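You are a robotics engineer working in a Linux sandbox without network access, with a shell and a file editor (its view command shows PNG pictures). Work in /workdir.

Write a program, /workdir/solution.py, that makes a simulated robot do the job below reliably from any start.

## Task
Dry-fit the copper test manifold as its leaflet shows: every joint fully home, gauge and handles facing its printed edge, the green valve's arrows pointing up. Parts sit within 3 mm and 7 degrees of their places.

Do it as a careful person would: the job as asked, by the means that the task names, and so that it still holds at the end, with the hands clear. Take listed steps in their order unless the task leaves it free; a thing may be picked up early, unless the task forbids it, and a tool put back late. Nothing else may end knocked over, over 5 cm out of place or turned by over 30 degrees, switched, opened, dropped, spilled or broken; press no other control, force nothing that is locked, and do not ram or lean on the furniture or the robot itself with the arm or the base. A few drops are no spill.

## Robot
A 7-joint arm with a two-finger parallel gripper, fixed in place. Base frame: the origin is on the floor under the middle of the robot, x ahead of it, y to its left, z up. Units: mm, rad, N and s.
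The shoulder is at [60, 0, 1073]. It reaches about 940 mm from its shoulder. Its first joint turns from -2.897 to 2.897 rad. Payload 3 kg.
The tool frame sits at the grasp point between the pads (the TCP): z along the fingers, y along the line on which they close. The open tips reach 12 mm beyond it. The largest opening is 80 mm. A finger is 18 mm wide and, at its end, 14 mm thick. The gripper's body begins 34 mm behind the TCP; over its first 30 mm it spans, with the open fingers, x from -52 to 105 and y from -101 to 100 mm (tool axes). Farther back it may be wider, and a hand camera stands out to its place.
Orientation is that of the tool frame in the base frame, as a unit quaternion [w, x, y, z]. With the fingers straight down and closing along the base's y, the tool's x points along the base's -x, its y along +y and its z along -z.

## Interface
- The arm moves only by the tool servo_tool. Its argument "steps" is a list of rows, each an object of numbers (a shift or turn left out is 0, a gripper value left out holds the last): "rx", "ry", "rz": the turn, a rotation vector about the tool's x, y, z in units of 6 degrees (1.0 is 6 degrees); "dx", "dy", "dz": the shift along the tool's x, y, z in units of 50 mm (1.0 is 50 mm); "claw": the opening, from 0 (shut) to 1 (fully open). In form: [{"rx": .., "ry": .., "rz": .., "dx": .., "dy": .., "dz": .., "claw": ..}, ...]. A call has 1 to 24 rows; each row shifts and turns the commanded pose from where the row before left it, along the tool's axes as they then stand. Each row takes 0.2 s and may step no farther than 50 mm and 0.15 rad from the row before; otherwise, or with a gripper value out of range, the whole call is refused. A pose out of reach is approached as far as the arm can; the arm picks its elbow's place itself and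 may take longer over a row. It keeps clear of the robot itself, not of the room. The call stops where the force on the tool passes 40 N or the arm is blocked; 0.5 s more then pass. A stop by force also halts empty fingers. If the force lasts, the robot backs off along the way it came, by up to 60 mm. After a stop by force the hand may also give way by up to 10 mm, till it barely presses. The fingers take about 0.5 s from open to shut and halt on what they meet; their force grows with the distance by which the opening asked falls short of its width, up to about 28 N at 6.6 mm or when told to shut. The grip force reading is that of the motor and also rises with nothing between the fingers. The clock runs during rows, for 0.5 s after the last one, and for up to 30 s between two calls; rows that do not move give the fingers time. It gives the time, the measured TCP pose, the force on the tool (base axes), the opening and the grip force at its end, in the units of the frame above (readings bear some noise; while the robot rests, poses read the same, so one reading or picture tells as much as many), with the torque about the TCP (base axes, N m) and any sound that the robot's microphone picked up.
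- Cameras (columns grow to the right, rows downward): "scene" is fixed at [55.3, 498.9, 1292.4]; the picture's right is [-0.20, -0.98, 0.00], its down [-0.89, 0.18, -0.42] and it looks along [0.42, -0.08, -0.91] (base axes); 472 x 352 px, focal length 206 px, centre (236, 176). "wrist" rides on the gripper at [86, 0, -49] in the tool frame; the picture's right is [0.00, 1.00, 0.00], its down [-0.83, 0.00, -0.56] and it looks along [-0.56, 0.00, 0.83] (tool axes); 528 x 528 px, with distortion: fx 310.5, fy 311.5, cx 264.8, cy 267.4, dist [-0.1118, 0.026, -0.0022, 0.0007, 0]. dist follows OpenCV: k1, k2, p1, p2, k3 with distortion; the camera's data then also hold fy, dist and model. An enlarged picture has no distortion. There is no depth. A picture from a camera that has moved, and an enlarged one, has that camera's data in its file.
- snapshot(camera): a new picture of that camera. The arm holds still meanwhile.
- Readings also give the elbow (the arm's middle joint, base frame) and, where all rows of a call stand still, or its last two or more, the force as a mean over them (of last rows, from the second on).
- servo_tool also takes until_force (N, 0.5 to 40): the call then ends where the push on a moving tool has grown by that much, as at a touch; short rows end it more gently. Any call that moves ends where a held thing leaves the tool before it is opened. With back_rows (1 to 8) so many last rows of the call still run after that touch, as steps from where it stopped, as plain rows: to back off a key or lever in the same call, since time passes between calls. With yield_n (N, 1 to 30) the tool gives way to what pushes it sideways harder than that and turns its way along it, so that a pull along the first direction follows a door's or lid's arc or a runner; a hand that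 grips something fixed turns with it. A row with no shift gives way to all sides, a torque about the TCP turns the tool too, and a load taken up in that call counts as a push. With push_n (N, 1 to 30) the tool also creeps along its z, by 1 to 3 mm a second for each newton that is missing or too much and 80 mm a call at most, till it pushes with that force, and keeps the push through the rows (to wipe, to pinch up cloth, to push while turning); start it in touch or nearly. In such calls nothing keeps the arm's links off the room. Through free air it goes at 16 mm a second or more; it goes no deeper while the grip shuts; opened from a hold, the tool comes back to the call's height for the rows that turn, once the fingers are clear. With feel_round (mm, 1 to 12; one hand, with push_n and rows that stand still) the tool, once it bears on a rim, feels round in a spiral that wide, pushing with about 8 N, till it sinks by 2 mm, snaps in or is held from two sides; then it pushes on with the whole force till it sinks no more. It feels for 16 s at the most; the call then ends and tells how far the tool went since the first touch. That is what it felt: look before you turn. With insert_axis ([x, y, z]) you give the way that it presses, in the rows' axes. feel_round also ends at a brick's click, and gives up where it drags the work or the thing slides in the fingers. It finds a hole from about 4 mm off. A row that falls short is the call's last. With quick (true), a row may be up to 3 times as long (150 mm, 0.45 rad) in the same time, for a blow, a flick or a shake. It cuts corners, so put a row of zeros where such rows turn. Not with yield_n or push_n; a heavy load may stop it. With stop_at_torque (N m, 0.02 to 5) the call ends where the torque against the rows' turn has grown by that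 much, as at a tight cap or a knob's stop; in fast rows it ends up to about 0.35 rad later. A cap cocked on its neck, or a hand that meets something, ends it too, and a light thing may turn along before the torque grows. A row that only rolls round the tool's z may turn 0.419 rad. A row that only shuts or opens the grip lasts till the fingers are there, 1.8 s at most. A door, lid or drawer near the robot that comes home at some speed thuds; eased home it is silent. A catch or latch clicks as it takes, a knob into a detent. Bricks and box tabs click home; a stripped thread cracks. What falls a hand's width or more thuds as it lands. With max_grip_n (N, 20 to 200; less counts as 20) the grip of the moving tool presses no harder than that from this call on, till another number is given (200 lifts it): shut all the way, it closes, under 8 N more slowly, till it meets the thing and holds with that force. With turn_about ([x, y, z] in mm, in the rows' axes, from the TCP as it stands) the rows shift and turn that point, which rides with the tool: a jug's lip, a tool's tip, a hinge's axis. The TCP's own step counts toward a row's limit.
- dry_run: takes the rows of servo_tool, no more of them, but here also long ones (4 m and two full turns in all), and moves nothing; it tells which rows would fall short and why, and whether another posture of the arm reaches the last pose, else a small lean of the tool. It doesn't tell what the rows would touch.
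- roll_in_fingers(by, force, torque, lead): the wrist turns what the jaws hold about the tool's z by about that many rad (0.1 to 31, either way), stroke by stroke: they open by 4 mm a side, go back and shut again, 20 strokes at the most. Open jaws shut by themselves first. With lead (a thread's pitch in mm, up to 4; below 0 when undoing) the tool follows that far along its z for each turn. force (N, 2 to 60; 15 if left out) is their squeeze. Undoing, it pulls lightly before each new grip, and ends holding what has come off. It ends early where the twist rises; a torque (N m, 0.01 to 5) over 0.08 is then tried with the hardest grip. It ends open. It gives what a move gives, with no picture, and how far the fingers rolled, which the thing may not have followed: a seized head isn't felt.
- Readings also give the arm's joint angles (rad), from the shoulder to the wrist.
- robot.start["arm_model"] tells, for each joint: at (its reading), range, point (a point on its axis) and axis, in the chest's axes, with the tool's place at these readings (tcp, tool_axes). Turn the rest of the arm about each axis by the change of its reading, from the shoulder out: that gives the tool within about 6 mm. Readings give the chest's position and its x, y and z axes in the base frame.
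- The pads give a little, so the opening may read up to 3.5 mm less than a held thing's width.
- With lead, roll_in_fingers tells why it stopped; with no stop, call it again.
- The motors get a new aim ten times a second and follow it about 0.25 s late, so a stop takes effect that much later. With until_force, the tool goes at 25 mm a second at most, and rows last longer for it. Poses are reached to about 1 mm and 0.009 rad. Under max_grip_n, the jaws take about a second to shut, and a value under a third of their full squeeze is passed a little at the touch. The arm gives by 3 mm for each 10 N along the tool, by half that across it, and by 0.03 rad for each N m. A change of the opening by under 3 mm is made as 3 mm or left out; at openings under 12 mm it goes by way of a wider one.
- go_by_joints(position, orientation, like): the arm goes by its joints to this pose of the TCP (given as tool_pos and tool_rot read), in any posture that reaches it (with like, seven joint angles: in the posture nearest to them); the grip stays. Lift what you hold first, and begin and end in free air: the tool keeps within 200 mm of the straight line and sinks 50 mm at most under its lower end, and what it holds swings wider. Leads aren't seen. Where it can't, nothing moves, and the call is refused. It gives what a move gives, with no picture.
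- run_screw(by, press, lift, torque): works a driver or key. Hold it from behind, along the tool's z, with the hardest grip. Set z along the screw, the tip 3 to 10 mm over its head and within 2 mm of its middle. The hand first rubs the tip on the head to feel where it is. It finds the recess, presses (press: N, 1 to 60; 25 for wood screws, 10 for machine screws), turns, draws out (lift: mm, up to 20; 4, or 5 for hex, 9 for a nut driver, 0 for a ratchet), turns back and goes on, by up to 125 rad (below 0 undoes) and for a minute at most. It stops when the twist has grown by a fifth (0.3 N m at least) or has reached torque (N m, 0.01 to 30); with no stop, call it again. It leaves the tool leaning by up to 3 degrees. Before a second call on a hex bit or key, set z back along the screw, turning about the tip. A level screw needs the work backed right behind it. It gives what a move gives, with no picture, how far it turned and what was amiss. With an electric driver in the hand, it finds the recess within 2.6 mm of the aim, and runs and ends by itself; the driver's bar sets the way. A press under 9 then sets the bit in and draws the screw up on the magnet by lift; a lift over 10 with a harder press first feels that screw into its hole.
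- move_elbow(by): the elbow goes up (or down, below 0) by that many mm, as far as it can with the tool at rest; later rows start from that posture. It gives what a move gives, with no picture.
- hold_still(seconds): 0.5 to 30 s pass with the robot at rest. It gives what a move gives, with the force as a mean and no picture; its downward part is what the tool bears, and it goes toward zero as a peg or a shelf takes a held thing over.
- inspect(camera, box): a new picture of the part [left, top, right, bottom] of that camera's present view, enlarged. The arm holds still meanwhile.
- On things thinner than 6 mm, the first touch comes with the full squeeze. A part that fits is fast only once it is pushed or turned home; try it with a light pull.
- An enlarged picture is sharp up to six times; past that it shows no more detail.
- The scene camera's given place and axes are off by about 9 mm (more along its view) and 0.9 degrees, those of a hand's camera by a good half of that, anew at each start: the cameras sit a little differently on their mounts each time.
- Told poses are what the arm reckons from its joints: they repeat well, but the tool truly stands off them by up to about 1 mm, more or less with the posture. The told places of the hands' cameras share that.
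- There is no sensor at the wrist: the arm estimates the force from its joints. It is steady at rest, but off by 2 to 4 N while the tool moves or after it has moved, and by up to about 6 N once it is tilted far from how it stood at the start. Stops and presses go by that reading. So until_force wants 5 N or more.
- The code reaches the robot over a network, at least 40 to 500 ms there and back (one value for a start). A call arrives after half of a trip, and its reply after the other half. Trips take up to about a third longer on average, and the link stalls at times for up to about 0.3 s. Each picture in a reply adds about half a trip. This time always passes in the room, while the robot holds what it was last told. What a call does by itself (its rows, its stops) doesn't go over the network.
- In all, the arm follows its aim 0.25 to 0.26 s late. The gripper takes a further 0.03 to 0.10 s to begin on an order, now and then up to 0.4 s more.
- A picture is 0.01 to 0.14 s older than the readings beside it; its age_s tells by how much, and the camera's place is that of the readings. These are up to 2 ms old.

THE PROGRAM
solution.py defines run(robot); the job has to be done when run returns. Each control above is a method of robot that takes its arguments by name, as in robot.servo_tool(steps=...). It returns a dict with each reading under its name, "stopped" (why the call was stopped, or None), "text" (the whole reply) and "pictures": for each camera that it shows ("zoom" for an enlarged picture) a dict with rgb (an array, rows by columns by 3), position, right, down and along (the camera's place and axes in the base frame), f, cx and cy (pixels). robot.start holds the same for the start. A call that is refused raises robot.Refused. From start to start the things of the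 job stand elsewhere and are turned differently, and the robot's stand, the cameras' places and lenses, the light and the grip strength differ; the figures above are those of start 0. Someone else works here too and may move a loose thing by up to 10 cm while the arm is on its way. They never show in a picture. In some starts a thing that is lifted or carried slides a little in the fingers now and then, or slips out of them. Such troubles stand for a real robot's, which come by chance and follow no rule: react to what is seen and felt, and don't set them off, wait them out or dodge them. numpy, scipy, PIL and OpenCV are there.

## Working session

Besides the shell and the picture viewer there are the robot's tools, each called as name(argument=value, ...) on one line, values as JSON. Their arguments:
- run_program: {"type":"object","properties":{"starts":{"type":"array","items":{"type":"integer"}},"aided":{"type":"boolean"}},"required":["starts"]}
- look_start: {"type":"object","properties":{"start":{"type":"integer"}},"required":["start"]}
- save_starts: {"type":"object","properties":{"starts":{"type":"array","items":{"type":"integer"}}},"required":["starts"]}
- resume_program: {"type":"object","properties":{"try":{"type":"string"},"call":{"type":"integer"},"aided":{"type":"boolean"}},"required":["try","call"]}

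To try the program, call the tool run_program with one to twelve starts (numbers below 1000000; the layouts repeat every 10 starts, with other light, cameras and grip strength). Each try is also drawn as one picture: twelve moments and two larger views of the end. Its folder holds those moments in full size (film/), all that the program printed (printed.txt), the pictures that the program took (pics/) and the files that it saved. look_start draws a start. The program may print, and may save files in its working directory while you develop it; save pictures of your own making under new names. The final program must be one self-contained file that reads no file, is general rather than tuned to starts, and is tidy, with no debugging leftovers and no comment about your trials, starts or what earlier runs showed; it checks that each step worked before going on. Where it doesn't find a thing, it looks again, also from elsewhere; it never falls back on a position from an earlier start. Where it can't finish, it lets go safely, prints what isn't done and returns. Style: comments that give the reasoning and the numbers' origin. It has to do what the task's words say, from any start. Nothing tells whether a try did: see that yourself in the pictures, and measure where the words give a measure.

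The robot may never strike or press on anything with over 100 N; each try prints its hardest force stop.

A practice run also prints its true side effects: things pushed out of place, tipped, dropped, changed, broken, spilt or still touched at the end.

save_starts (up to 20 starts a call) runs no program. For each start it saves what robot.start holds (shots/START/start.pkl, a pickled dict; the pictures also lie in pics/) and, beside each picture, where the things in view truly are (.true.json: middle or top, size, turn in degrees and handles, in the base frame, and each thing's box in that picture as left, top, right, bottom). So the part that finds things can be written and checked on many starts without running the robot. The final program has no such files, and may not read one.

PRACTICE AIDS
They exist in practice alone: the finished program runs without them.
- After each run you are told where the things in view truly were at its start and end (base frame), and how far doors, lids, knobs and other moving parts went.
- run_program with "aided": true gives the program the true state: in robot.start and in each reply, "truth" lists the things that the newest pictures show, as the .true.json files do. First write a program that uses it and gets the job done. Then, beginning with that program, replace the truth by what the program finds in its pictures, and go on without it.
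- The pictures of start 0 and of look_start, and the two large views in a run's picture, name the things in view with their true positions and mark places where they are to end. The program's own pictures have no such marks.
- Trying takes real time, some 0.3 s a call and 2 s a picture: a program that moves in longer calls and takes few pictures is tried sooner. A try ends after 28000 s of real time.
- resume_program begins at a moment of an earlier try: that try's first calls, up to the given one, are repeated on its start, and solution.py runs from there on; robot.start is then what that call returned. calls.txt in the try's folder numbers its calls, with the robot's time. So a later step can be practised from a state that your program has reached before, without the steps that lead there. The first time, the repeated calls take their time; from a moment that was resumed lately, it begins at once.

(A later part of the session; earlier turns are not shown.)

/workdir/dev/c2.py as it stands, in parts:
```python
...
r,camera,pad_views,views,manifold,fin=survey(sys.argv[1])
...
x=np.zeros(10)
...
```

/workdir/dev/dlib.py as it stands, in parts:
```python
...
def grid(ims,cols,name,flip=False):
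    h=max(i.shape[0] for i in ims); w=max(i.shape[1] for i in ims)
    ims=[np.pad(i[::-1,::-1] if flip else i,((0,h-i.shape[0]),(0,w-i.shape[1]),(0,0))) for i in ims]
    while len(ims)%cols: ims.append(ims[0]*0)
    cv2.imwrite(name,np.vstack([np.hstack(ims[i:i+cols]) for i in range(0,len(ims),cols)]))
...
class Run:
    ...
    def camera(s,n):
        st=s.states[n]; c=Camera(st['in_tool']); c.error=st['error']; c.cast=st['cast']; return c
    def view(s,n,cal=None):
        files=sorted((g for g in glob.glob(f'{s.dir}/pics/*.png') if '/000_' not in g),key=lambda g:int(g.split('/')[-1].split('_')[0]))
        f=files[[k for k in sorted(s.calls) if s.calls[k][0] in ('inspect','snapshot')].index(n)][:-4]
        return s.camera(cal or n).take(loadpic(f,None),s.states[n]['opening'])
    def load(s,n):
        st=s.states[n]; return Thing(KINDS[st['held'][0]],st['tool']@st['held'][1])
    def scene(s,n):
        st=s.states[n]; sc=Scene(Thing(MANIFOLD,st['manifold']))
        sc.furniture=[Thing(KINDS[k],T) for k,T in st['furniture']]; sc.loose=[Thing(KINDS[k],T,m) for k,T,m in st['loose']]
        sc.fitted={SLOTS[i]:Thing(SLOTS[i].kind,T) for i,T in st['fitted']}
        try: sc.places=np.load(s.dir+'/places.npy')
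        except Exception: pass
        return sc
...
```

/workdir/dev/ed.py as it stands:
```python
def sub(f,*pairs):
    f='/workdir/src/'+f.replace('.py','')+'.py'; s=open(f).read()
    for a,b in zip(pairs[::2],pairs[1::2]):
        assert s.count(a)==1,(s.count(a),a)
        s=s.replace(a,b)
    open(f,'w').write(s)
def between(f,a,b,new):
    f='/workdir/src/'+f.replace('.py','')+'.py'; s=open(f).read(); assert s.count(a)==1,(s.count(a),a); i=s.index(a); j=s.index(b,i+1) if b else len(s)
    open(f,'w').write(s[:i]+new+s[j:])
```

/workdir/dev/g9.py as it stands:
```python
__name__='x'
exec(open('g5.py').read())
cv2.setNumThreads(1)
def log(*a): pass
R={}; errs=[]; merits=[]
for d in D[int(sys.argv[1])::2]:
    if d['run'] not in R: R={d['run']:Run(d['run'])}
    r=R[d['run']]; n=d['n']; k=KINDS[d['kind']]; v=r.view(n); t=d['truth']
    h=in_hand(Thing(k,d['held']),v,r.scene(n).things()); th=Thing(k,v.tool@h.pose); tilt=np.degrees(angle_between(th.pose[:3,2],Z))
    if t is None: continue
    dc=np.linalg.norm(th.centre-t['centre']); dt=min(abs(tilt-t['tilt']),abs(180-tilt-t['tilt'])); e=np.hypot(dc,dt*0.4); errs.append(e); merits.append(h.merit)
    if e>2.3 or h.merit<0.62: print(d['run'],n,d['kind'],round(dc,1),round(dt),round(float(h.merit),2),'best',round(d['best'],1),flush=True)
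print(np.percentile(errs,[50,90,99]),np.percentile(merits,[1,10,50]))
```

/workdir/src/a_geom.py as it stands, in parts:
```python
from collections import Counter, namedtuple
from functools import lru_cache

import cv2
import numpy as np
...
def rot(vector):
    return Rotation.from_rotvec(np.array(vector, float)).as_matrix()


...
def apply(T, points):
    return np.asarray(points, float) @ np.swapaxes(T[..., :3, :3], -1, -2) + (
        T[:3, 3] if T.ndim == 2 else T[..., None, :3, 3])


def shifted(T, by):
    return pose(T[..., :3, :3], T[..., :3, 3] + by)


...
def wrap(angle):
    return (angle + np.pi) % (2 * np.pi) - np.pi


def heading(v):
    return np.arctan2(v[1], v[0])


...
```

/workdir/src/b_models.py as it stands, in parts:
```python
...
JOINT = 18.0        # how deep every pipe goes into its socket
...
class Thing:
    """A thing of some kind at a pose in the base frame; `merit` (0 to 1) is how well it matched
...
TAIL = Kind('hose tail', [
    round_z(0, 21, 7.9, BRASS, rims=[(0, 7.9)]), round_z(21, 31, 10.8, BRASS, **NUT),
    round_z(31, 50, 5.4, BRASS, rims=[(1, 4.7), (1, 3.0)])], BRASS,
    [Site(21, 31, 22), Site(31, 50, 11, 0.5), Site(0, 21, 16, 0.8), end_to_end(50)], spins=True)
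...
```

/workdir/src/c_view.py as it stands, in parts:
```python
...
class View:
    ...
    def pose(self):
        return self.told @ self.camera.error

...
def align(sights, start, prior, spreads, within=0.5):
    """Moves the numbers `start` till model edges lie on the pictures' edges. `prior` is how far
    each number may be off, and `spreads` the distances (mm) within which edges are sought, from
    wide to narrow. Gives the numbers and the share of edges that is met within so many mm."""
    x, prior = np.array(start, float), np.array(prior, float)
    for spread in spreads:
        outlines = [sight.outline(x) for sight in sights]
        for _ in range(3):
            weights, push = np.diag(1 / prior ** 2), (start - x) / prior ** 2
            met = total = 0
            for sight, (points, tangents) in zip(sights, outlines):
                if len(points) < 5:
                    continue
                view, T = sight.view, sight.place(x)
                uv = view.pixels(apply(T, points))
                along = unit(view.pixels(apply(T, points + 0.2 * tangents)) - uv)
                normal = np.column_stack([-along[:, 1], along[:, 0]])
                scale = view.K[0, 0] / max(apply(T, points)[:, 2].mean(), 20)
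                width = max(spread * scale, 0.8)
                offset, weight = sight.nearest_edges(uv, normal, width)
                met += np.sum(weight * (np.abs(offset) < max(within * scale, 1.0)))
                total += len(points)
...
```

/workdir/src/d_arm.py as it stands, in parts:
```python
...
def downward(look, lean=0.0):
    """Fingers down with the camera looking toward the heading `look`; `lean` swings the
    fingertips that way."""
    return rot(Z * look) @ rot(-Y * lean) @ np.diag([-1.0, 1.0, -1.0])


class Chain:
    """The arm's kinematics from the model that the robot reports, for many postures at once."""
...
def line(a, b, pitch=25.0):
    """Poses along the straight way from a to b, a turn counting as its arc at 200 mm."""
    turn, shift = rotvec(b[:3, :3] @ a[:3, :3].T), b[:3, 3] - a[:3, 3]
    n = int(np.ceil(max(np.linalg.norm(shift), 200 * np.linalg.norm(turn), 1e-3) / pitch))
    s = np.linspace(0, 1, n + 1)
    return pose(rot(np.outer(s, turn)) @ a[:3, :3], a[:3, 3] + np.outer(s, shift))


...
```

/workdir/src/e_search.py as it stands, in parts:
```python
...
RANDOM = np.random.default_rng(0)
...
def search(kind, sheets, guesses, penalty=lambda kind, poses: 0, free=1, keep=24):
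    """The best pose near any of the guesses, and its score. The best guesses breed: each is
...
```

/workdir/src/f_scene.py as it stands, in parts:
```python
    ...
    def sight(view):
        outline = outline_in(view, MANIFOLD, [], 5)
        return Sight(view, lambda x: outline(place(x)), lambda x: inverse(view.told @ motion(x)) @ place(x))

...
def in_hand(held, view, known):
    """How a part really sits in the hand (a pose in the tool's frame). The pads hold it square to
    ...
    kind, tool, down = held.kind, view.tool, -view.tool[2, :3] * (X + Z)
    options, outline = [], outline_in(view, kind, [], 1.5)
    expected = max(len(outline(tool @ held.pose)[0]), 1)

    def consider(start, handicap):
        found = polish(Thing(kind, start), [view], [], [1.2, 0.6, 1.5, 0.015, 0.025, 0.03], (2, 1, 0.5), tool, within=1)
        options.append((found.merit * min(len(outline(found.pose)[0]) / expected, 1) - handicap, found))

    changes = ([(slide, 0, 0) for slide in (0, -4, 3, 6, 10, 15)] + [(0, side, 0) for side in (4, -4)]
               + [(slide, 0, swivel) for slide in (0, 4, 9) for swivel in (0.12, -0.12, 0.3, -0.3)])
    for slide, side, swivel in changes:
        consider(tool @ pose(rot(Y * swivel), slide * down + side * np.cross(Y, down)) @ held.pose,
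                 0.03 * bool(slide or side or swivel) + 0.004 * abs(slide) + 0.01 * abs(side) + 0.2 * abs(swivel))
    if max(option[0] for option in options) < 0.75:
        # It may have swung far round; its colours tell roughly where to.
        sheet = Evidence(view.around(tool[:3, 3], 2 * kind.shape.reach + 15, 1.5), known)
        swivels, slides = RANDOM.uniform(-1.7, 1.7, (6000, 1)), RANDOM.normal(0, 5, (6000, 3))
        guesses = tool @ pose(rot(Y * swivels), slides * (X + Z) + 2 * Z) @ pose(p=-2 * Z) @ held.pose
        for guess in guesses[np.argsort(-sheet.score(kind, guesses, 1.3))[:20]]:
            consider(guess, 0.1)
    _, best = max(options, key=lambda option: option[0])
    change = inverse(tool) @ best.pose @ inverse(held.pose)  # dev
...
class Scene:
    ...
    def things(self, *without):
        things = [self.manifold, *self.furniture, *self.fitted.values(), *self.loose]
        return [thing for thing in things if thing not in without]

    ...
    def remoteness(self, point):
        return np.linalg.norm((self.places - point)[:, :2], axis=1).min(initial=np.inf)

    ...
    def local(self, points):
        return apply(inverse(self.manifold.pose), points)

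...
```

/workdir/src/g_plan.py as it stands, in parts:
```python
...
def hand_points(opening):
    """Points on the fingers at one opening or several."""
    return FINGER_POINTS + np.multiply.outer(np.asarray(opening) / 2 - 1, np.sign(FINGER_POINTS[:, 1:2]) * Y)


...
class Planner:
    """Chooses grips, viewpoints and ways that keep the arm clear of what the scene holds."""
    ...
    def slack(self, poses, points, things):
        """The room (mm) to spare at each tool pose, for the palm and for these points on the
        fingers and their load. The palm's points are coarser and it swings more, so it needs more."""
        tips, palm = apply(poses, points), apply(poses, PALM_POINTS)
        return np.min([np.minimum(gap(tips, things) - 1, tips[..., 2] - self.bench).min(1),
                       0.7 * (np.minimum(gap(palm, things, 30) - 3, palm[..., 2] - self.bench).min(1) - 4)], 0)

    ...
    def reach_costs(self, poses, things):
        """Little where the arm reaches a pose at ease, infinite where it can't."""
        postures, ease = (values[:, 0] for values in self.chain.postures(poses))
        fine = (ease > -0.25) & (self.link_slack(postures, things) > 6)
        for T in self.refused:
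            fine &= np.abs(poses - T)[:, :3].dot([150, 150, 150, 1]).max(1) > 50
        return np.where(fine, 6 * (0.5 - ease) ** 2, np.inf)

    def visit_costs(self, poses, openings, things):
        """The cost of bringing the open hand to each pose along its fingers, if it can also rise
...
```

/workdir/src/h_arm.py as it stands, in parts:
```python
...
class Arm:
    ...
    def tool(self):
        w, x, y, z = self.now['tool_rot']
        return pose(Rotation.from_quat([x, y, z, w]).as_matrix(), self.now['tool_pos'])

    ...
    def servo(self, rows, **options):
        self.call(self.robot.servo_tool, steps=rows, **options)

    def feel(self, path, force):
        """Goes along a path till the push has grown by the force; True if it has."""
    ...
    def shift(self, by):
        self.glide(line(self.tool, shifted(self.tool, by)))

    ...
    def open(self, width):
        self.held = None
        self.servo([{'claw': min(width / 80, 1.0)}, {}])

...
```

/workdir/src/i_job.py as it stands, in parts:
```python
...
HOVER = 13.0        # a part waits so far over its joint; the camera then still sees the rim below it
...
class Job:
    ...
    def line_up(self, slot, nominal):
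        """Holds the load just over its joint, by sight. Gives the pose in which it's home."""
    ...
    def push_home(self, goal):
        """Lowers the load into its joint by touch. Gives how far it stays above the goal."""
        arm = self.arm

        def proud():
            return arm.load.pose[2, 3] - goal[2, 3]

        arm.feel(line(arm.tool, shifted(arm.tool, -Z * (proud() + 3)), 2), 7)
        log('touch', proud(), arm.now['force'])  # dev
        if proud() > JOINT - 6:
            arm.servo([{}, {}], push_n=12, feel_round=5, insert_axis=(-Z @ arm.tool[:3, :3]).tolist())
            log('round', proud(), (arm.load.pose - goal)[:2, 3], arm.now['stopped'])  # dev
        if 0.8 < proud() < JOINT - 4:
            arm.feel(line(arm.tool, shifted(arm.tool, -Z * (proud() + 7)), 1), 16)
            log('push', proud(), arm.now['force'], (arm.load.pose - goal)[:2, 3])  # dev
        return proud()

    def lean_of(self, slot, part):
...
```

View /workdir/view/a.png

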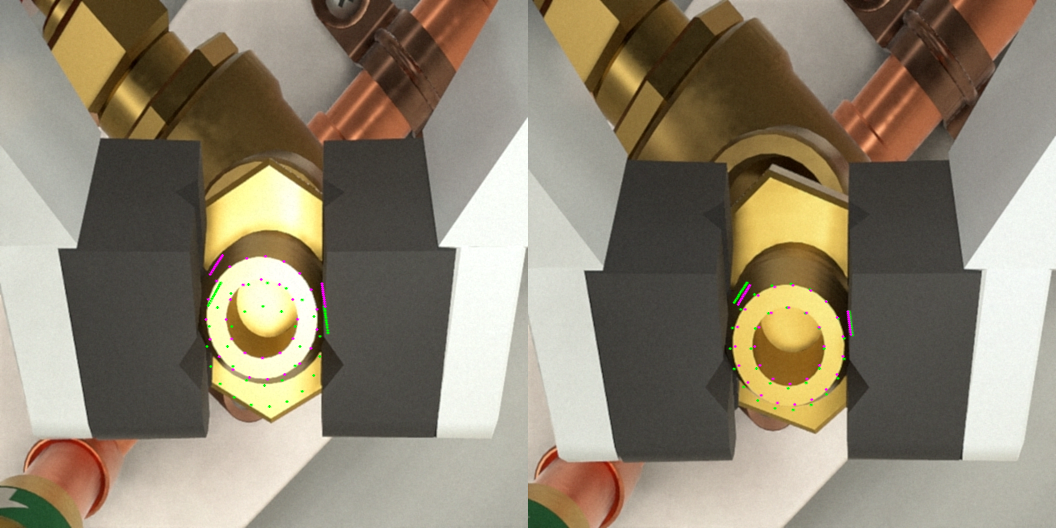

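```bash
cd /workdir/dev && export OMP_NUM_THREADS=1 OPENBLAS_NUM_THREADS=1 && cat > e1.py <<'E'
from ed import *
sub('f_scene','''    changes = ([(slide, 0, 0) for slide in (0, -4, 3, 6, 10, 15)] + [(0, side, 0) for side in (4, -4)]
               + [(slide, 0, swivel) for slide in (0, 4, 9) for swivel in (0.12, -0.12, 0.3, -0.3)])
    for slide, side, swivel in changes:
        consider(tool @ pose(rot(Y * swivel), slide * down + side * np.cross(Y, down)) @ held.pose,
                 0.03 * bool(slide or side or swivel) + 0.004 * abs(slide) + 0.01 * abs(side) + 0.2 * abs(swivel))
''','''    # The grip itself may be off by a millimetre or two, which shows only across the line of sight.
    for miss in (0, 1.5, -1.5, 3.5, -3.5):
        consider(tool @ pose(p=miss * view.camera.in_tool[:3, 1]) @ held.pose, 0.007 * miss ** 2)
    for slide, swivel in [(slide, 0) for slide in (-4, 3, 6, 10, 15)] + list(product((0, 4, 9), (0.12, -0.12, 0.3, -0.3))):
        consider(tool @ pose(rot(Y * swivel), slide * down) @ held.pose, 0.03 + 0.004 * abs(slide) + 0.2 * abs(swivel))
''')
sub('a_geom','from functools import lru_cache\n','from functools import lru_cache\nfrom itertools import product\n')
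sub('i_job','''        arm.feel(line(arm.tool, shifted(arm.tool, -Z * (proud() + 3)), 2), 7)
        log('touch', proud(), arm.now['force'])  # dev
        if proud() > JOINT - 6:
            arm.servo([{}, {}], push_n=12, feel_round=5, insert_axis=(-Z @ arm.tool[:3, :3]).tolist())
            log('round', proud(), (arm.load.pose - goal)[:2, 3], arm.now['stopped'])  # dev
        if 0.8 < proud() < JOINT - 4:
            arm.feel(line(arm.tool, shifted(arm.tool, -Z * (proud() + 7)), 1), 16)
            log('push', proud(), arm.now['force'], (arm.load.pose - goal)[:2, 3])  # dev
        return proud()
''','''        def press(within):
            if 0.8 < proud() < within:
                arm.feel(line(arm.tool, shifted(arm.tool, -Z * (proud() + 7)), 1), 16)
                log('push', proud(), arm.now['force'], (arm.load.pose - goal)[:2, 3])  # dev

        arm.feel(line(arm.tool, shifted(arm.tool, -Z * (proud() + 9)), 2), 7)
        log('touch', proud(), arm.now['force'])  # dev
        press(JOINT - 6)
        if proud() > 5:
            arm.servo([{}, {}], push_n=12, feel_round=5, insert_axis=(-Z @ arm.tool[:3, :3]).tolist())
            log('round', proud(), (arm.load.pose - goal)[:2, 3], arm.now['stopped'])  # dev
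            press(JOINT - 4)
        return proud()
''','''        for _ in range(3):
            goal = self.line_up(slot, nominal)
            arm.shift(-Z * (HOVER - 4))
            # Half way in, it's safe to let go; whether it's fully home is then seen from the side.
            # If it sinks past its place and meets nothing, it has missed the joint.
            if -2.3 < self.push_home(goal) < JOINT / 2:
''','''        for highest in (5, 5, JOINT / 2):
            goal = self.line_up(slot, nominal)
            arm.shift(-Z * (HOVER - 4))
            # Well in, it's safe to let go; whether it's fully home is then seen from the side. It may sit
            # higher in the hand than the picture told, but if it meets nothing, it has missed the joint.
            if -7 < self.push_home(goal) < highest:
''')
E
python e1.py && (python g9.py 0 > g4_0.txt 2>&1 &) ; cat > g11.py <<'E'
exec(open('dlib.py').read())
r=Run('034_start103'); n=467; v=r.view(n); h=in_hand(Thing(TAIL,r.states[n]['held'][1]),v,r.scene(n).things())
sc=r.scene(514); part=[t for t in sc.loose if t.kind is TAIL][0]
print([(t.kind.name,sc.local(t.pose[:3,3]),np.degrees(wrap(heading(t.pose[:3,0])-heading(sc.manifold.pose[:3,0])))) for t in sc.furniture])
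print(sc.local(part.centre),part.pose[:3,2]@sc.manifold.pose[:3,:3],sc.remoteness(part.centre))
ims=[r.view(k).rgb[:,:,::-1] for k in r.calls if 505<k<515 and r.calls[k][0]=='inspect'][:3]
grid(ims,3,'/workdir/view/a.png',True)
E
python g11.py; cat ../src/d_arm.py | sed -n 1,151p
```

```text
load [-3.38  0.03 -0.23] [-0.   -0.12 -0.  ] 0.89 0.98
[('pipe board', array([-288.89,  -67.15,   -0.  ]), np.float64(10.669592632077446)), ('fittings board', array([ 307.98, -100.87,   -0.  ]), np.float64(2.9858419358571826)), ('leaflet', array([  8.9 , 113.65,   0.  ]), np.float64(3.111378055929533))]
[ -6.77 100.12  11.03] [ 0.99 -0.13  0.11] 10.620967017697062


# ----------------------------------------------------------------------------- arm

def downward(look, lean=0.0):
    """Fingers down with the camera looking toward the heading `look`; `lean` swings the
    fingertips that way."""
    return rot(Z * look) @ rot(-Y * lean) @ np.diag([-1.0, 1.0, -1.0])


class Chain:
    """The arm's kinematics from the model that the robot reports, for many postures at once."""

    def __init__(self, start):
        model = start['arm_model']
        chest = pose(np.array(start['chest axes']).T, start['chest position'])
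        self.at = np.array(model['at'])
        self.low, self.high = np.array(model['range']).T
        self.low[3] = max(self.low[3], 0.5)     # the controller never straightens the elbow further
        self.points = apply(chest, model['point'])
        self.axes = unit(np.array(model['axis']) @ chest[:3, :3].T)
        self.tool = chest @ pose(Rotation.from_matrix(np.array(model['tool_axes']).T).as_matrix(),
                                 model['tcp'])
        self.shoulder = self.points[0]
        self.bones = np.linalg.norm(self.points[[0, 5]] - self.points[3], axis=1)
        self.wrist = apply(inverse(self.tool), self.points[5])

    def forward(self, q):
        """The tool's pose, and a point on each joint's axis with that axis."""
        T, points, axes = np.tile(np.eye(4), (len(q), 1, 1)), [], []
        for point, axis, turn in zip(self.points, self.axes, (q - self.at).T):
            points.append(T[:, :3, :3] @ point + T[:, :3, 3])
            axes.append(T[:, :3, :3] @ axis)
            R = rot(np.outer(turn, axis))
            T = T @ pose(R, point - R @ point)
        return T @ self.tool, np.stack(points, 1), np.stack(axes, 1)

    def room(self, q):
        """How far the nearest joint is from its end. The elbow's last 0.2 rad add only 5 mm of
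        reach, less than the model may be off, so they don't count."""
        return np.minimum(q - self.low - 0.2 * (np.arange(7) == 3), self.high - q).min(-1)

    def most_room(self, places, fingers):
        """The elbow's room at best, with the TCP at these places and the fingers in these directions.
        The wrist may be anywhere on a circle round the hand."""
        offset = places + self.wrist[2] * fingers - self.shoulder
        along = np.sum(offset * fingers, -1)
        aside = np.sqrt(np.maximum(np.sum(offset ** 2, -1) - along ** 2, 0)) - np.hypot(*self.wrist[:2])
        bend = np.arccos(np.clip((along ** 2 + aside ** 2 - self.bones @ self.bones) / (2 * self.bones.prod()), -1, 1))
        return bend - 0.23      # the arm is straight at 0.47

    def solve(self, q, goals, rounds, tidy=0.0):
        """Damped least squares from q toward the goals. With `tidy` the spare freedom keeps the
        elbow up and the joints off their ends. Gives the postures and what is left over (mm,
        a turn counting as its arc at 300 mm)."""
        for i in range(rounds + 1):
            T, points, axes = self.forward(q)
            miss = np.hstack([goals[:, :3, 3] - T[:, :3, 3],
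                              300 * rotvec(goals[:, :3, :3] @ np.swapaxes(T[:, :3, :3], 1, 2))])
            left = np.linalg.norm(miss, axis=1)
            if i == rounds:
                return q, left
            Jt = np.concatenate([np.cross(axes, T[:, None, :3, 3] - points), 300 * axes], 2)
            J = np.swapaxes(Jt, 1, 2)
            undo = Jt @ np.linalg.inv(J @ Jt + np.eye(6) * (25 + 0.02 * left[:, None, None] ** 2))
            wish = np.maximum(self.low + 0.6 - q, 0) - np.maximum(q - self.high + 0.6, 0)
            wish[:, 2] -= 0.4 * q[:, 2]
            wish *= tidy * (i < rounds - 3)
            step = wish + (undo @ (miss[..., None] - J @ wish[..., None]))[..., 0]
            q = np.clip(q + step / np.maximum(np.abs(step).max(1, keepdims=True) / 0.5, 1), self.low, self.high)

    def ease(self, q):
        """A posture's room up to 0.5, less something for an elbow far to the side, and for a wrist
        that is turned over or bent back past straight: from there the fingers can't be set upright."""
        elbow = np.abs(q[..., 2])
        wrist = np.maximum(np.abs(q[..., 4]) - 1.7, 0) + np.maximum(0.1 - q[..., 5], 0)
        return np.minimum(self.room(q), 0.5) - 0.04 * elbow - 0.3 * np.maximum(elbow - 0.9, 0) - 0.8 * wrist

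    def postures(self, goals):
        """Three elbow-up postures for each tool pose, the easiest first, and their ease, which
        is -1 where the pose is out of reach."""
        q = np.tile([0, 0.3, 0, 2.0, 0, 0.8, 0], (len(goals), 3, 1))
        q[..., 0] = heading((goals[:, :3, 3] - 200 * goals[:, :3, 2] - self.shoulder).T)[:, None]
        q[..., 4] = 0, 1.2, -1.2
        q[..., 6] = np.clip(-self.roll(goals)[:, None] - 0.7 * q[..., 4], self.low[6], self.high[6])
        q, left = self.solve(q.reshape(-1, 7), goals.repeat(3, 0), 22, tidy=0.6)
        ease = np.where((left < 1) & (self.room(q) > 0.08), self.ease(q), -1)
        order = np.argsort(-ease.reshape(-1, 3), 1) + 3 * np.arange(len(goals))[:, None]
        return q[order], ease[order]

    def polar(self, T):
        """A tool pose as azimuth, radius and height about the shoulder, its lean (two numbers,
        along and across the radius) and its roll. The roll is wrapped opposite the middle of the
        last joint's range, so that going straight between such numbers never winds the wrist up."""
        offset = T[..., :3, 3] - self.shoulder
        azimuth = np.arctan2(offset[..., 1], offset[..., 0])
        R = rot(-azimuth[..., None] * Z) @ T[..., :3, :3]
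        lean = unit(np.cross(-Z, R[..., 2])) * angle_between(-Z, R[..., 2])[..., None]
        upright = rot(-lean) @ R
        middle = -(self.low[6] + self.high[6]) / 2
        roll = middle + wrap(np.arctan2(-upright[..., 1, 0], -upright[..., 0, 0]) - middle)
        return np.stack([azimuth, np.hypot(offset[..., 0], offset[..., 1]), T[..., 2, 3],
                         lean[..., 0], lean[..., 1], roll], -1)

    def roll(self, T):
        return self.polar(T)[..., 5]

    def cartesian(self, numbers):
        azimuth, radius, height, u, v, roll = numbers.T
        R = (rot(np.outer(azimuth, Z)) @ rot(np.column_stack([u, v, 0 * u])) @ rot(np.outer(roll, Z))
             @ downward(0))
        return pose(R, np.column_stack([self.shoulder[0] + radius * np.cos(azimuth),
                                        self.shoulder[1] + radius * np.sin(azimuth), height]))

    def arc(self, a, b, pitch=25.0):
        """Poses from a to b, going round the robot rather than past it."""
        a, b = self.polar(a), self.polar(b)
        span = np.abs(b - a) * [max(a[1], b[1]), 1, 1, 200, 200, 200]
        n = int(np.ceil(max(np.linalg.norm(span[:3]), np.linalg.norm(span[3:]), 1) / pitch))
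        return self.cartesian(a + np.outer(np.linspace(0, 1, n + 1), b - a))

    def follow(self, q, path):
        """The postures along a path if the joints move as little as they can; None if it fails."""
        postures, q = [], np.array([q], float)
        for goal in path:
            q, left = self.solve(q, goal[None], 3)
            if left[0] > 3:
                return None
            postures.append(q[0])
        return np.array(postures)


def line(a, b, pitch=25.0):
    """Poses along the straight way from a to b, a turn counting as its arc at 200 mm."""
    turn, shift = rotvec(b[:3, :3] @ a[:3, :3].T), b[:3, 3] - a[:3, 3]
    n = int(np.ceil(max(np.linalg.norm(shift), 200 * np.linalg.norm(turn), 1e-3) / pitch))
    s = np.linspace(0, 1, n + 1)
    return pose(rot(np.outer(s, turn)) @ a[:3, :3], a[:3, 3] + np.outer(s, shift))


def backward(legs):
    return [leg[::-1] for leg in legs[::-1]]


def rows_along(path):
    """servo_tool's rows from pose to pose: shifts in units of 50 mm, turns in units of 6 degrees.
    Steps are split so that none passes a row's limit of 0.15 rad."""
    path = np.concatenate([path[:1]] + [line(a, b, 29)[1:] for a, b in zip(path, path[1:])])
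    steps = inverse(path[:-1]) @ path[1:]
    values = np.hstack([steps[:, :3, 3] / 50, rotvec(steps[:, :3, :3]) / np.radians(6)])
    return [dict(zip(('dx', 'dy', 'dz', 'rx', 'ry', 'rz'), map(float, row))) for row in values]
```

View /workdir/view/a.png

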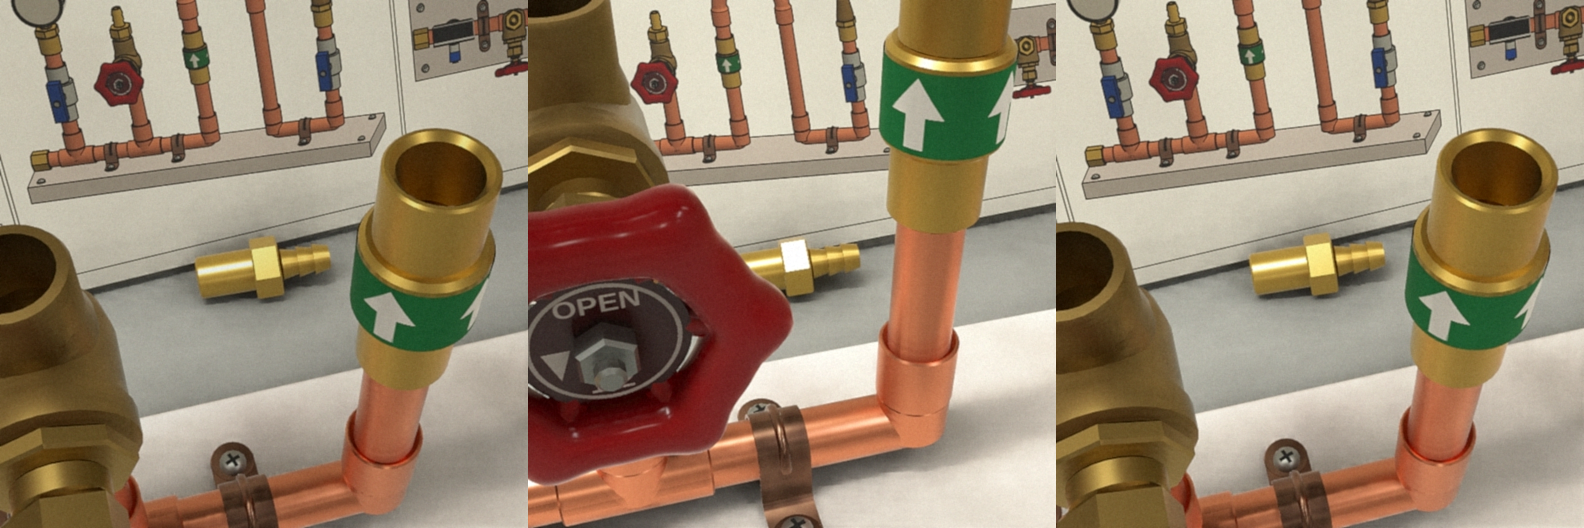

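```bash
cd /workdir/dev && export OMP_NUM_THREADS=1 OPENBLAS_NUM_THREADS=1 && cat > g12.py <<'E'
exec(open('dlib.py').read())
r=Run('034_start103'); sc=r.scene(514); part=[t for t in sc.loose if t.kind is TAIL][0]
ch=Chain(r.start); pl=Planner(ch); pl.bench=sc.bench; M=sc.manifold.pose
fixed=[sc.manifold,*sc.furniture]
for name,things in (('bare',fixed),('now',sc.things(part))):
  for at in ((-45,100),(35,97),(-100,97),(110,100),(-7,75)):
    n=30000; leans=RANDOM.normal(0,0.45,(n,3))*(X+Y); hs=RANDOM.uniform(-np.pi,np.pi,n)
    R=rot(leans)@rot(np.outer(hs,Z))@M[:3,:3]@downward(0); low=(hand_points(0)@np.swapaxes(R,1,2))[...,2].min(1)
    P=pose(R,apply(M,(*at,0))+np.outer(5-low,Z))
    s=np.concatenate([pl.slack(c,hand_points(0),things) for c in np.array_split(P,60)])
    ok=np.flatnonzero(s>0); c=pl.visit_costs(P[ok],np.zeros(len(ok)),things) if len(ok) else np.zeros(0); rc=pl.reach_costs(P[ok],things) if len(ok) else c
    b=s.argmax(); print(name,at,'max slack',s.max().round(1),'look',round(np.degrees(hs[b])),'back dir',-R[b][:,2]@M[:3,:3],'n>0',len(ok),'reach',np.isfinite(rc).sum(),'visit',np.isfinite(c).sum(),flush=True)
E
timeout 550 python g12.py; cat g4_0.txt
```

```text
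bare (-45, 100) max slack -2.3 look -83 back dir [ 0.1  -0.56  0.82] n>0 0 reach 0 visit 0
bare (35, 97) max slack 0.3 look 92 back dir [ 0.02 -0.15  0.99] n>0 3 reach 0 visit 0
bare (-100, 97) max slack -2.6 look -105 back dir [-0.2  -0.56  0.8 ] n>0 0 reach 0 visit 0
bare (110, 100) max slack 0.4 look -96 back dir [ 0.09 -0.53  0.84] n>0 2 reach 2 visit 0
bare (-7, 75) max slack 0.6 look 100 back dir [-0.22  0.16  0.96] n>0 4 reach 1 visit 0
now (-45, 100) max slack -4.0 look 101 back dir [-0.2  -0.12  0.97] n>0 0 reach 0 visit 0
now (35, 97) max slack 0.7 look 92 back dir [-0.02 -0.15  0.99] n>0 4 reach 0 visit 0
now (-100, 97) max slack -4.2 look 77 back dir [ 0.2  -0.13  0.97] n>0 0 reach 0 visit 0
now (110, 100) max slack -2.1 look 96 back dir [-0.13 -0.07  0.99] n>0 0 reach 0 visit 0
now (-7, 75) max slack -2.9 look 73 back dir [-0.12 -0.01  0.99] n>0 0 reach 0 visit 0
572
013_start21 180 medium riser 2.5 0 0.92 best 1.9
028_start73 443 short riser 3.2 1 0.98 best 1.2
013_start23 415 short riser 2.4 0 0.96 best 2.1
015_start51 73 short riser 2.7 0 0.94 best 0.6
015_start53 439 hose tail 2.6 1 0.99 best 1.1
024_start67 584 wheel valve 0.9 6 0.67 best 2.7
[0.94 1.63 2.61] [0.72 0.84 0.95]
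```

```bash
cd /workdir/dev && export OMP_NUM_THREADS=1 OPENBLAS_NUM_THREADS=1 && cat > g13.py <<'E'
exec(open('dlib.py').read())
import re
seen=0
for f in sorted(glob.glob('/workdir/runs/0[123]*/log.txt')):
    name=f.split('/')[3]
    if int(name[:3])<13 or int(name[:3]) in (16,17,18,19,20,22,23,25,26,27,29,30,31,33): continue
    L=open(f).read().split('\n'); seen+=1
    for i,l in enumerate(L):
        m=re.match(r'\[(\d+) \d+s\] MISHAP the (.*) slipped',l)
        if m:
            r=Run(name); n=max(k for k in r.states if k<=int(m[1]) and r.states[k]['held']); sc=r.scene(n)
            at=sc.local(r.states[min(n+1,max(r.states))]['tool'][:3,3]).round()
            ex=next((re.search(r'\[.*?\]',x.split('examine')[1])[0] for x in L[i:i+60] if 'examine '+m[2] in x),None)
            print(name,m[2],'at',at,'->',ex)
print(seen)
E
python g13.py; cat ../src/h_arm.py
```

```text
013_start26 medium riser at [-300.   88.  130.] -> [-288.  161.    8.]
014_start27 ball cock at [183. -93.  85.] -> [ 184. -178.   12.]
014_start27 ball cock at [ 419. -211.  248.] -> [ 420. -223.   30.]
015_start25 short riser at [-18. -93.  98.] -> [ -29. -102.   25.]
015_start25 short riser at [-10. -31. 219.] -> [-43. -69.   8.]
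015_start54 check valve at [ 29. -44. 192.] -> [ 23. -72.  13.]
015_start56 long riser at [ 74.  -3. 228.] -> [57.  6. 92.]
015_start56 gauge at [391. -26. 229.] -> [389. -23.  57.]
021_start61 short riser at [  50. -171.  142.] -> None
021_start61 short riser at [-129.  -82.  284.] -> [  13. -167.    9.]
021_start62 hose tail at [-487. -144.  130.] -> None
021_start62 medium riser at [-206.   39.  187.] -> [-360.   46.   56.]
021_start62 check valve at [ 225. -178.  100.] -> [ 224. -177.   29.]
021_start62 silencer at [277. -21.  88.] -> [253.   5.  28.]
021_start68 check valve at [  51. -160.   88.] -> [  54. -156.   29.]
021_start68 short riser at [-512. -170.   62.] -> [-495. -115.    8.]
028_start73 short riser at [-317.   11.  263.] -> [-316.    2.   29.]
034_start101 wheel valve at [ 175. -130.   72.] -> [ 168. -125.   28.]
034_start104 check valve at [  73. -133.   98.] -> [  72. -133.   29.]
034_start105 short riser at [-460. -210.   90.] -> [-458. -211.   25.]
43


# ----------------------------------------------------------------------------- moving

class Mishap(Exception):
    """A step went otherwise than planned; the job looks afresh and tries again."""


class Dropped(Mishap):
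    """The fingers are empty when they shouldn't be."""


class Arm:
    """The robot's calls, with a check of each reply."""

    def __init__(self, robot):
        self.robot, self.now = robot, robot.start
        self.chain = Chain(robot.start)
        self.planner = Planner(self.chain)
        self.lens = robot.start['pictures']['wrist']
        self.camera = Camera(inverse(self.tool) @ told_pose(self.lens))
        self.held = None    # the part between the fingers, posed in the tool's frame
        self.ceiling = self.chain.shoulder[2]       # a height at which the hand clears everything

    @property
    def tool(self):
        w, x, y, z = self.now['tool_rot']
        return pose(Rotation.from_quat([x, y, z, w]).as_matrix(), self.now['tool_pos'])

    @property
    def opening(self):
        return self.now['grip_width']

    @property
    def loose_opening(self):
        """The opening that frees what the fingers are shut on."""
        return min(self.opening + PLAY, 80)

    @property
    def load(self):
        """The held part in the base frame."""
        return Thing(self.held.kind, self.tool @ self.held.pose)

    def call(self, control, **arguments):
        before = self.opening
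        try:
            self.now = control(**arguments)
        except self.robot.Refused as refusal:
            raise Mishap(f'the robot refused a move ({refusal})') from None
        trace(self, arguments)  # dev
        if self.held and (self.opening < min(before - 7, 6) or 'left the tool' in self.now['text']):
            raise Dropped(f'the {self.held.kind.name} slipped out of the fingers')

    def servo(self, rows, **options):
        self.call(self.robot.servo_tool, steps=rows, **options)

    def feel(self, path, force):
        """Goes along a path till the push has grown by the force; True if it has."""
        rows = rows_along(path)
        for first in range(0, len(rows), 24):
            self.servo(rows[first:first + 24], **({'until_force': force} if force else {}))
            if self.now['stopped']:
                return True
            if 'out of reach' in self.now['text']:
                self.planner.refused.append(path[-1])
                raise Mishap('the arm fell short of a pose')
        return False

    def land(self, goal, force, pitch, early):
        """Goes to a pose by touch; True if it got to within `early` of it. The force reading jumps
        by a few newtons as the arm starts, so a stop before that has to come twice to count."""
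        for _ in range(2):
            self.feel(line(self.tool, goal, pitch), force)
            if np.linalg.norm((self.tool - goal)[:3, 3]) < early:
                return True
            log('  early', (self.tool - goal)[:3, 3], self.now['force'], self.now['stopped'])  # dev
        return False

    def glide(self, path):
        """Goes along a path that should be free."""
        if self.feel(path, None):
            raise Mishap(f"the arm was stopped on its way ({self.now['stopped']})")

    def shift(self, by):
        self.glide(line(self.tool, shifted(self.tool, by)))

    def settle(self, goal):
        """Takes out what is left between the tool and a pose close by."""
        self.glide(line(self.tool, goal, 12))

    def open(self, width):
        self.held = None
        self.servo([{'claw': min(width / 80, 1.0)}, {}])

    def shut(self):
        self.servo([{'claw': 0.0}, {}, {}, {}])

    def outline(self):
        """Points on the fingers and on what they hold."""
        points = hand_points(self.opening)
        return points if self.held is None else np.vstack([points, self.held.skin(5)])

    @property
    def headroom(self):
        """The height at which the hand and its load clear everything."""
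        return self.ceiling + (self.held.kind.height if self.held else 0)

    def go(self, goal, things, then=None, may_rise=True):
        """Takes the tool to a goal by the lowest clear way, in a posture from which it can go on
        to the pose `then`. Rows let the elbow drift toward the joints' ends; where that would
        cramp the arm, it goes high over everything by its joints, into a fresh posture."""
        planner, start, now = self.planner, self.tool, self.now['joint angles']
        then, points = goal if then is None else then, self.outline()
        (fresh,), (ease,) = self.chain.postures(then[None])
        cramped = []
        for legs, posture in planner.routes(now, start, goal, then, points, things, self.headroom):
            if self.chain.ease(posture) > min(ease[0] - 0.1, 0.08 if self.held else 0.22):
                return self.travel(legs)
            cramped.append((self.chain.ease(posture), legs))
        # The way down is found backward from a good posture at its end, so it leads to that.
        up = planner.way_up(now, start, points, things, self.headroom)
        for posture in fresh[ease > -1] if up else ():
            before = self.chain.follow(posture, line(then, goal))
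            if before is not None and (down := planner.way_up(before[-1], goal, points, things, self.headroom)):
                self.travel(up[0])
                self.swing(down[0][-1][-1], down[1])
                return self.travel(backward(down[0]))
        if cramped:
            return self.travel(max(cramped, key=lambda route: route[0])[1])
        if may_rise and not up:
            self.rise(things)
            return self.go(goal, things, then, may_rise=False)
        planner.refused.append(then)
        raise Mishap('no clear way was found for the hand')

    def rise(self, things):
        """Takes the hand up over everything; out of a tight spot, it first goes in small steps."""
        for _ in range(20):
            here = self.now['joint angles'], self.tool, self.outline(), things
            if up := self.planner.way_up(*here, self.headroom):
                return self.travel(up[0])
            if (step := self.planner.wriggle(*here)) is not None:
                log('wriggle', (step - self.tool)[:3, 3])  # dev
                self.settle(step)
        raise Mishap('the hand is hemmed in')

    def swing(self, goal, posture):
        """Goes to a pose high up by the joints."""
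        x, y, z, w = Rotation.from_matrix(goal[:3, :3]).as_quat().tolist()
        self.call(self.robot.go_by_joints, position=goal[:3, 3].tolist(), orientation=[w, x, y, z], like=posture.tolist())

    def travel(self, legs):
        """One call for each leg, since the arm cuts the corners within a call."""
        for leg in legs:
            if np.abs(leg[-1] - self.tool)[:3].dot([100, 100, 100, 1]).max() > 1.5:
                self.glide(np.concatenate([self.tool[None], leg[1:]]))

    def picture(self, point=None, radius=None):
        """The hand camera's whole view, or the part of it within a radius of a point."""
        if point is None:
            return self.camera.take(self.robot.snapshot(camera='wrist')['pictures']['wrist'], self.opening)
        return self.picture_of(point[None], radius)

    def picture_of(self, points, margin):
        """An enlarged picture that shows these points, with a margin (mm) round each."""
        local = apply(inverse(self.tool @ self.camera.in_tool @ self.camera.error), points)
        size, scale = len(self.lens['rgb']), self.lens['f'] / np.maximum(local[:, 2:], 40)
        low, high = (np.clip((self.lens['cx'], self.lens['cy']) + edge((local[:, :2] + side * margin) * scale, 0), 0, size)
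                     for edge, side in ((np.min, -1), (np.max, 1)))
        half = max((high - low).max() / 2, size / 12)     # it's sharp up to six times
        middle = np.clip((low + high) / 2, half, size - half)
        box = [int(round(edge)) for edge in (*(middle - half), *(middle + half))]
        return self.camera.take(self.robot.inspect(camera='wrist', box=box)['pictures']['zoom'], self.opening)
```

```bash
cd /workdir && sed -n 1,135p src/a_geom.py; echo ......; grep -n "^class \|^def " src/a_geom.py | tail -12; sed -n 1,93p src/b_models.py; sed -n 183,209p src/b_models.py
```

```text
from collections import Counter, namedtuple
from functools import lru_cache
from itertools import product

import cv2
import numpy as np
from scipy import ndimage
from scipy.spatial import cKDTree
from scipy.spatial.transform import Rotation

# ----------------------------------------------------------------------------- geometry
# A pose is a 4 x 4 matrix; lengths are in mm and angles in rad.

X, Y, Z = np.eye(3)
CUBE = np.array([[x, y, z] for x in (-1, 1) for y in (-1, 1) for z in (-1, 1)], float)


def unit(v):
    v = np.asarray(v, float)
    return v / np.maximum(np.linalg.norm(v, axis=-1, keepdims=True), 1e-12)


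def rot(vector):
    return Rotation.from_rotvec(np.array(vector, float)).as_matrix()


def rotvec(R):
    return Rotation.from_matrix(R).as_rotvec()


def pose(R=np.eye(3), p=(0, 0, 0)):
    R, p = np.asarray(R, float), np.asarray(p, float)
    T = np.zeros(np.broadcast_shapes(R.shape[:-2], p.shape[:-1]) + (4, 4))
    T[..., :3, :3], T[..., :3, 3], T[..., 3, 3] = R, p, 1
    return T


def inverse(T):
    Rt = np.swapaxes(T[..., :3, :3], -1, -2)
    return pose(Rt, -(Rt @ T[..., :3, 3:])[..., 0])


def apply(T, points):
    return np.asarray(points, float) @ np.swapaxes(T[..., :3, :3], -1, -2) + (
        T[:3, 3] if T.ndim == 2 else T[..., None, :3, 3])


def shifted(T, by):
    return pose(T[..., :3, :3], T[..., :3, 3] + by)


def frame_along(axis):
    """Some rotation whose z is the given axis."""
    z = unit(axis)
    x = unit(np.cross(Y if abs(z[1]) < 0.9 else X, z))
    return np.column_stack([x, np.cross(z, x), z])


def angle_between(a, b):
    return np.arccos(np.clip(np.sum(unit(a) * unit(b), -1), -1, 1))


def wrap(angle):
    return (angle + np.pi) % (2 * np.pi) - np.pi


def heading(v):
    return np.arctan2(v[1], v[0])


class Cone:
    """A cone or cylinder from a to b. `rims` lists the circles (0 at a, 1 at b; radius) that
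    show as edges; `sides` is False where the true outline is not round (a hexagon, say); `bore`
    is the radius of a hole along it."""

    def __init__(self, a, b, ra, rb, colour, rims=None, sides=True, bore=-np.inf):
        a, b = np.array(a, float), np.array(b, float)
        self.frame, self.length = pose(frame_along(b - a), a), np.linalg.norm(b - a)
        self.ra, self.rb, self.bore, self.colour, self.sides = ra, rb, bore, colour, sides
        self.rims = [(0, ra), (1, rb)] if rims is None else rims
        self.into = inverse(self.frame)
        self.corners = apply(self.frame, CUBE * [max(ra, rb), max(ra, rb), self.length / 2] + Z * self.length / 2)

    def distance(self, points):
        q = apply(self.into, points)
        z, off = q[..., 2], np.hypot(q[..., 0], q[..., 1])
        radius = self.ra + (self.rb - self.ra) * np.clip(z / self.length, 0, 1)
        u, v = np.maximum(off - radius, self.bore - off), np.abs(z - self.length / 2) - self.length / 2
        return np.hypot(np.maximum(u, 0), np.maximum(v, 0)) + np.minimum(np.maximum(u, v), 0)

    def entry(self, eye, rays):
        """The least t at which eye + t * ray is inside; infinite where the ray misses."""
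        o, d = apply(self.into, eye), rays @ self.frame[:3, :3]
        k = (self.rb - self.ra) / self.length
        r, dz = self.ra + k * o[2], np.where(np.abs(d[:, 2]) < 1e-9, 1e-9, d[:, 2])
        a = d[:, 0] ** 2 + d[:, 1] ** 2 - (k * dz) ** 2
        a = np.where(np.abs(a) < 1e-9, 1e-9, a)
        b = o[0] * d[:, 0] + o[1] * d[:, 1] - r * k * dz
        square = b * b - a * (o[0] ** 2 + o[1] ** 2 - r * r)
        root = np.sqrt(np.maximum(square, 0))
        t0, t1 = (-b - root) / a, (-b + root) / a
        # A ray steeper than the cone's side stays inside it toward the wide end.
        near = np.where((a < 0) & (k * dz < 0), -np.inf, t0)
        far = np.where((a < 0) & (k * dz > 0), np.inf, t1)
        s0, s1 = -o[2] / dz, (self.length - o[2]) / dz
        near, far = np.maximum(near, np.minimum(s0, s1)), np.minimum(far, np.maximum(s0, s1))
        return np.where((square > 0) & (near < far) & (near > 0), near, np.inf)

    def edges(self, eye, pitch):
        """Points on the rims and on the outline as seen from the eye, with their tangents."""
        points, tangents = [np.zeros((0, 3))], [np.zeros((0, 3))]
        for end, r in self.rims:
            t = np.linspace(0, 2 * np.pi, max(8, int(2 * np.pi * r / pitch)), endpoint=False)
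            points.append(np.column_stack([r * np.cos(t), r * np.sin(t), 0 * t + end * self.length]))
            tangents.append(np.column_stack([-np.sin(t), np.cos(t), 0 * t]))
        o, k = apply(self.into, eye), (self.rb - self.ra) / self.length
        cosine = (self.ra + k * o[2]) / max(np.hypot(o[0], o[1]), 1e-6)
        if self.sides and abs(cosine) < 0.98:
            n = max(1, int(self.length / pitch))
            z = (np.arange(n) + 0.5) / n * self.length
            for t in heading(o) + np.array([1, -1]) * np.arccos(cosine):
                out = np.array([np.cos(t), np.sin(t), 0])
                points.append(np.outer(self.ra + k * z, out) + np.outer(z, Z))
                tangents.append(np.tile(unit(k * out + Z), (n, 1)))
        return apply(self.frame, np.vstack(points)), np.vstack(tangents) @ self.frame[:3, :3].T

    def surface(self, pitch):
        rings = [(self.ra + (self.rb - self.ra) * s, s * self.length)
                 for s in np.linspace(0, 1, int(np.ceil(self.length / pitch)) + 1)]
        rings += [(r, z) for top, z in ((self.ra, 0), (self.rb, self.length))
                  for r in np.arange(top - pitch, 0, -pitch)]
        points = []
        for r, z in rings:
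            t = np.linspace(0, 2 * np.pi, int(np.ceil(2 * np.pi * r / pitch)), endpoint=False)
            points.append(np.column_stack([r * np.cos(t), r * np.sin(t), 0 * t + z]))
......
38:def inverse(T):
43:def apply(T, points):
48:def shifted(T, by):
52:def frame_along(axis):
59:def angle_between(a, b):
63:def wrap(angle):
67:def heading(v):
71:class Cone:
139:class Box:
179:class Tube:
214:class Shape:
272:def spread_out(points, n):


# ----------------------------------------------------------------------------- models
# Sizes were measured on the things themselves, in pictures rectified to a millimetre grid.
# A part's frame has its origin at the foot of its axis, z up as it is fitted, and its handle
# or face toward -y.

GREY, COPPER, BRASS, BLUE, RED, GREEN, BLACK, WOOD, TAN, PAPER, LIGHT, DARK, ANY = range(13)
JOINT = 18.0        # how deep every pipe goes into its socket


def round_z(z0, z1, r, colour, x=0.0, y=0.0, r1=None, **more):
    return Cone((x, y, z0), (x, y, z1), r, r if r1 is None else r1, colour, **more)


def round_y(y0, y1, r, colour, z, **more):
    return Cone((0, y0, z), (0, y1, z), r, r, colour, **more)


def socket(mouth, floor, colour, r=10.5, x=0.0, chamfered=True):
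    """A socket shows two circles at its mouth: the outside, and the 16 mm bore or its chamfer."""
    rims = [(0.015, r - 0.1), (0, 9.2)] if chamfered else [(0, r), (0, 8.1)]
    return round_z(mouth, floor, r, colour, x, rims=rims, bore=8.1)


NUT = dict(rims=[], sides=False)    # a hexagon's outline depends on how it's turned


class Site:
    """A stretch of a part, from a to b, that the pads can close on, `width` apart: along `across`,
    or from any side if that is None. `cost` ranks it against the part's other sites."""

    def __init__(self, a, b, width, cost=0.0, across=None):
        self.a, self.b = (Z * end if np.isscalar(end) else np.array(end, float) for end in (a, b))
        self.width, self.cost, self.across = width, cost, across


class Kind:
    """One kind of thing. `mark` is the colour to seek it by; `spins` says that a turn about its
    axis makes no difference; `twin` is the half turn after which it looks and works the same.
    `heft` is its weight against the wheel valve's, and `back` the side to lay it on."""

    def __init__(self, name, solids, mark, sites=(), spins=False, twin=None, heft=0.15, back=-Y, slouch=0.0):
        self.name, self.shape, self.mark, self.sites, self.spins = name, Shape(solids), mark, sites, spins
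        self.heft, self.balance = heft, np.vstack([s.surface(3) for s in solids]).mean(0)
        self.height = self.shape.skin(3)[:, 2].max()
        self.same = [np.eye(4)] + ([] if twin is None else [self.flip(twin)])
        self.standing = rot(X * slouch)     # how it stands on a flat top
        self.lying = rot(np.cross(Z, back) * np.pi / 2) @ rot(np.outer(range(4 if spins else 1), Z) * np.pi / 2)
        self.probes = spread_out(self.shape.skin(5), 48)    # they stand in for it in quick checks

    def flip(self, axis):
        middle = Z * self.height / 2
        return pose(rot(np.pi * axis), middle - rot(np.pi * axis) @ middle)


class Thing:
    """A thing of some kind at a pose in the base frame; `merit` (0 to 1) is how well it matched
    the pictures in which it was found."""

    def __init__(self, kind, where, merit=1.0):
        self.kind, self.pose, self.merit = kind, where, merit

    @property
    def centre(self):
        return apply(self.pose, self.kind.shape.centre)

    @property
    def lies(self):
        return abs(self.pose[2, 2]) < 0.7

    def skin(self, pitch):
        return apply(self.pose, self.kind.shape.skin(pitch))

    def distance(self, points):
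        return gap(np.asarray(points), [self], np.inf)


def gap(points, things, within=20):
    """How far each point is from the nearest of these things; it's right up to `within`, at least."""
    xyz = np.ascontiguousarray(points.reshape(-1, 3).T, np.float32)
    least, low, high = np.full(xyz.shape[1], np.inf, np.float32), xyz.min(1), xyz.max(1)
    for thing in things:
        if np.linalg.norm(np.clip(thing.centre, low, high) - thing.centre) < thing.kind.shape.reach + within:
            into = np.float32(inverse(thing.pose))
            np.minimum(least, thing.kind.shape.gap(into[:3, :3] @ xyz + into[:3, 3:]), out=least)
    return least.reshape(points.shape[:-1])


def end_to_end(length):
    """The last resort for a part that lies tight along something."""
    return Site((-7, 0, length / 2), (7, 0, length / 2), length, 2.5, across=Z)



class Slot:
    """A place in the assembly. It stands on other slots, or on a socket given by its number."""

    def __init__(self, kind, *on):
        self.kind, self.below = kind, [slot for slot in on if isinstance(slot, Slot)]
        self.columns = [slot.columns[0] for slot in self.below] or list(on)
        # The sockets' mouths are 60 mm above the bench.
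        self.foot = max([slot.foot + slot.kind.height for slot in self.below], default=60) - JOINT
        along = np.array([SOCKETS[column - 1] for column in self.columns])
        self.pose, self.joints = pose(p=(along.mean(), 0, self.foot)), along - along.mean()
        self.name = f"the {kind.name} over socket {' and '.join(map(str, self.columns))}"


def leaflet_steps():
    """The slots in the leaflet's order. Within a step the low parts come first, so that the hand
    doesn't have to work beside a tall one."""
    r1, r5, r2, r3, r4 = Slot(SHORT, 1), Slot(SHORT, 5), Slot(MEDIUM, 2), Slot(MEDIUM, 3), Slot(LONG, 4)
    v1, v5, v2, v3 = Slot(COCK, r1), Slot(COCK, r5), Slot(WHEEL, r2), Slot(CHECK, r3)
    s1, s5, tail, s3 = Slot(SHORT, v1), Slot(SHORT, v5), Slot(TAIL, v2), Slot(SHORT, v3)
    return [r1, r5, r2, r3, r4, v1, v5, v2, v3, s1, s5, tail, s3,
            Slot(SILENCER, s5), Slot(GAUGE, s1), Slot(BEND, s3, r4)]


SLOTS = leaflet_steps()
```

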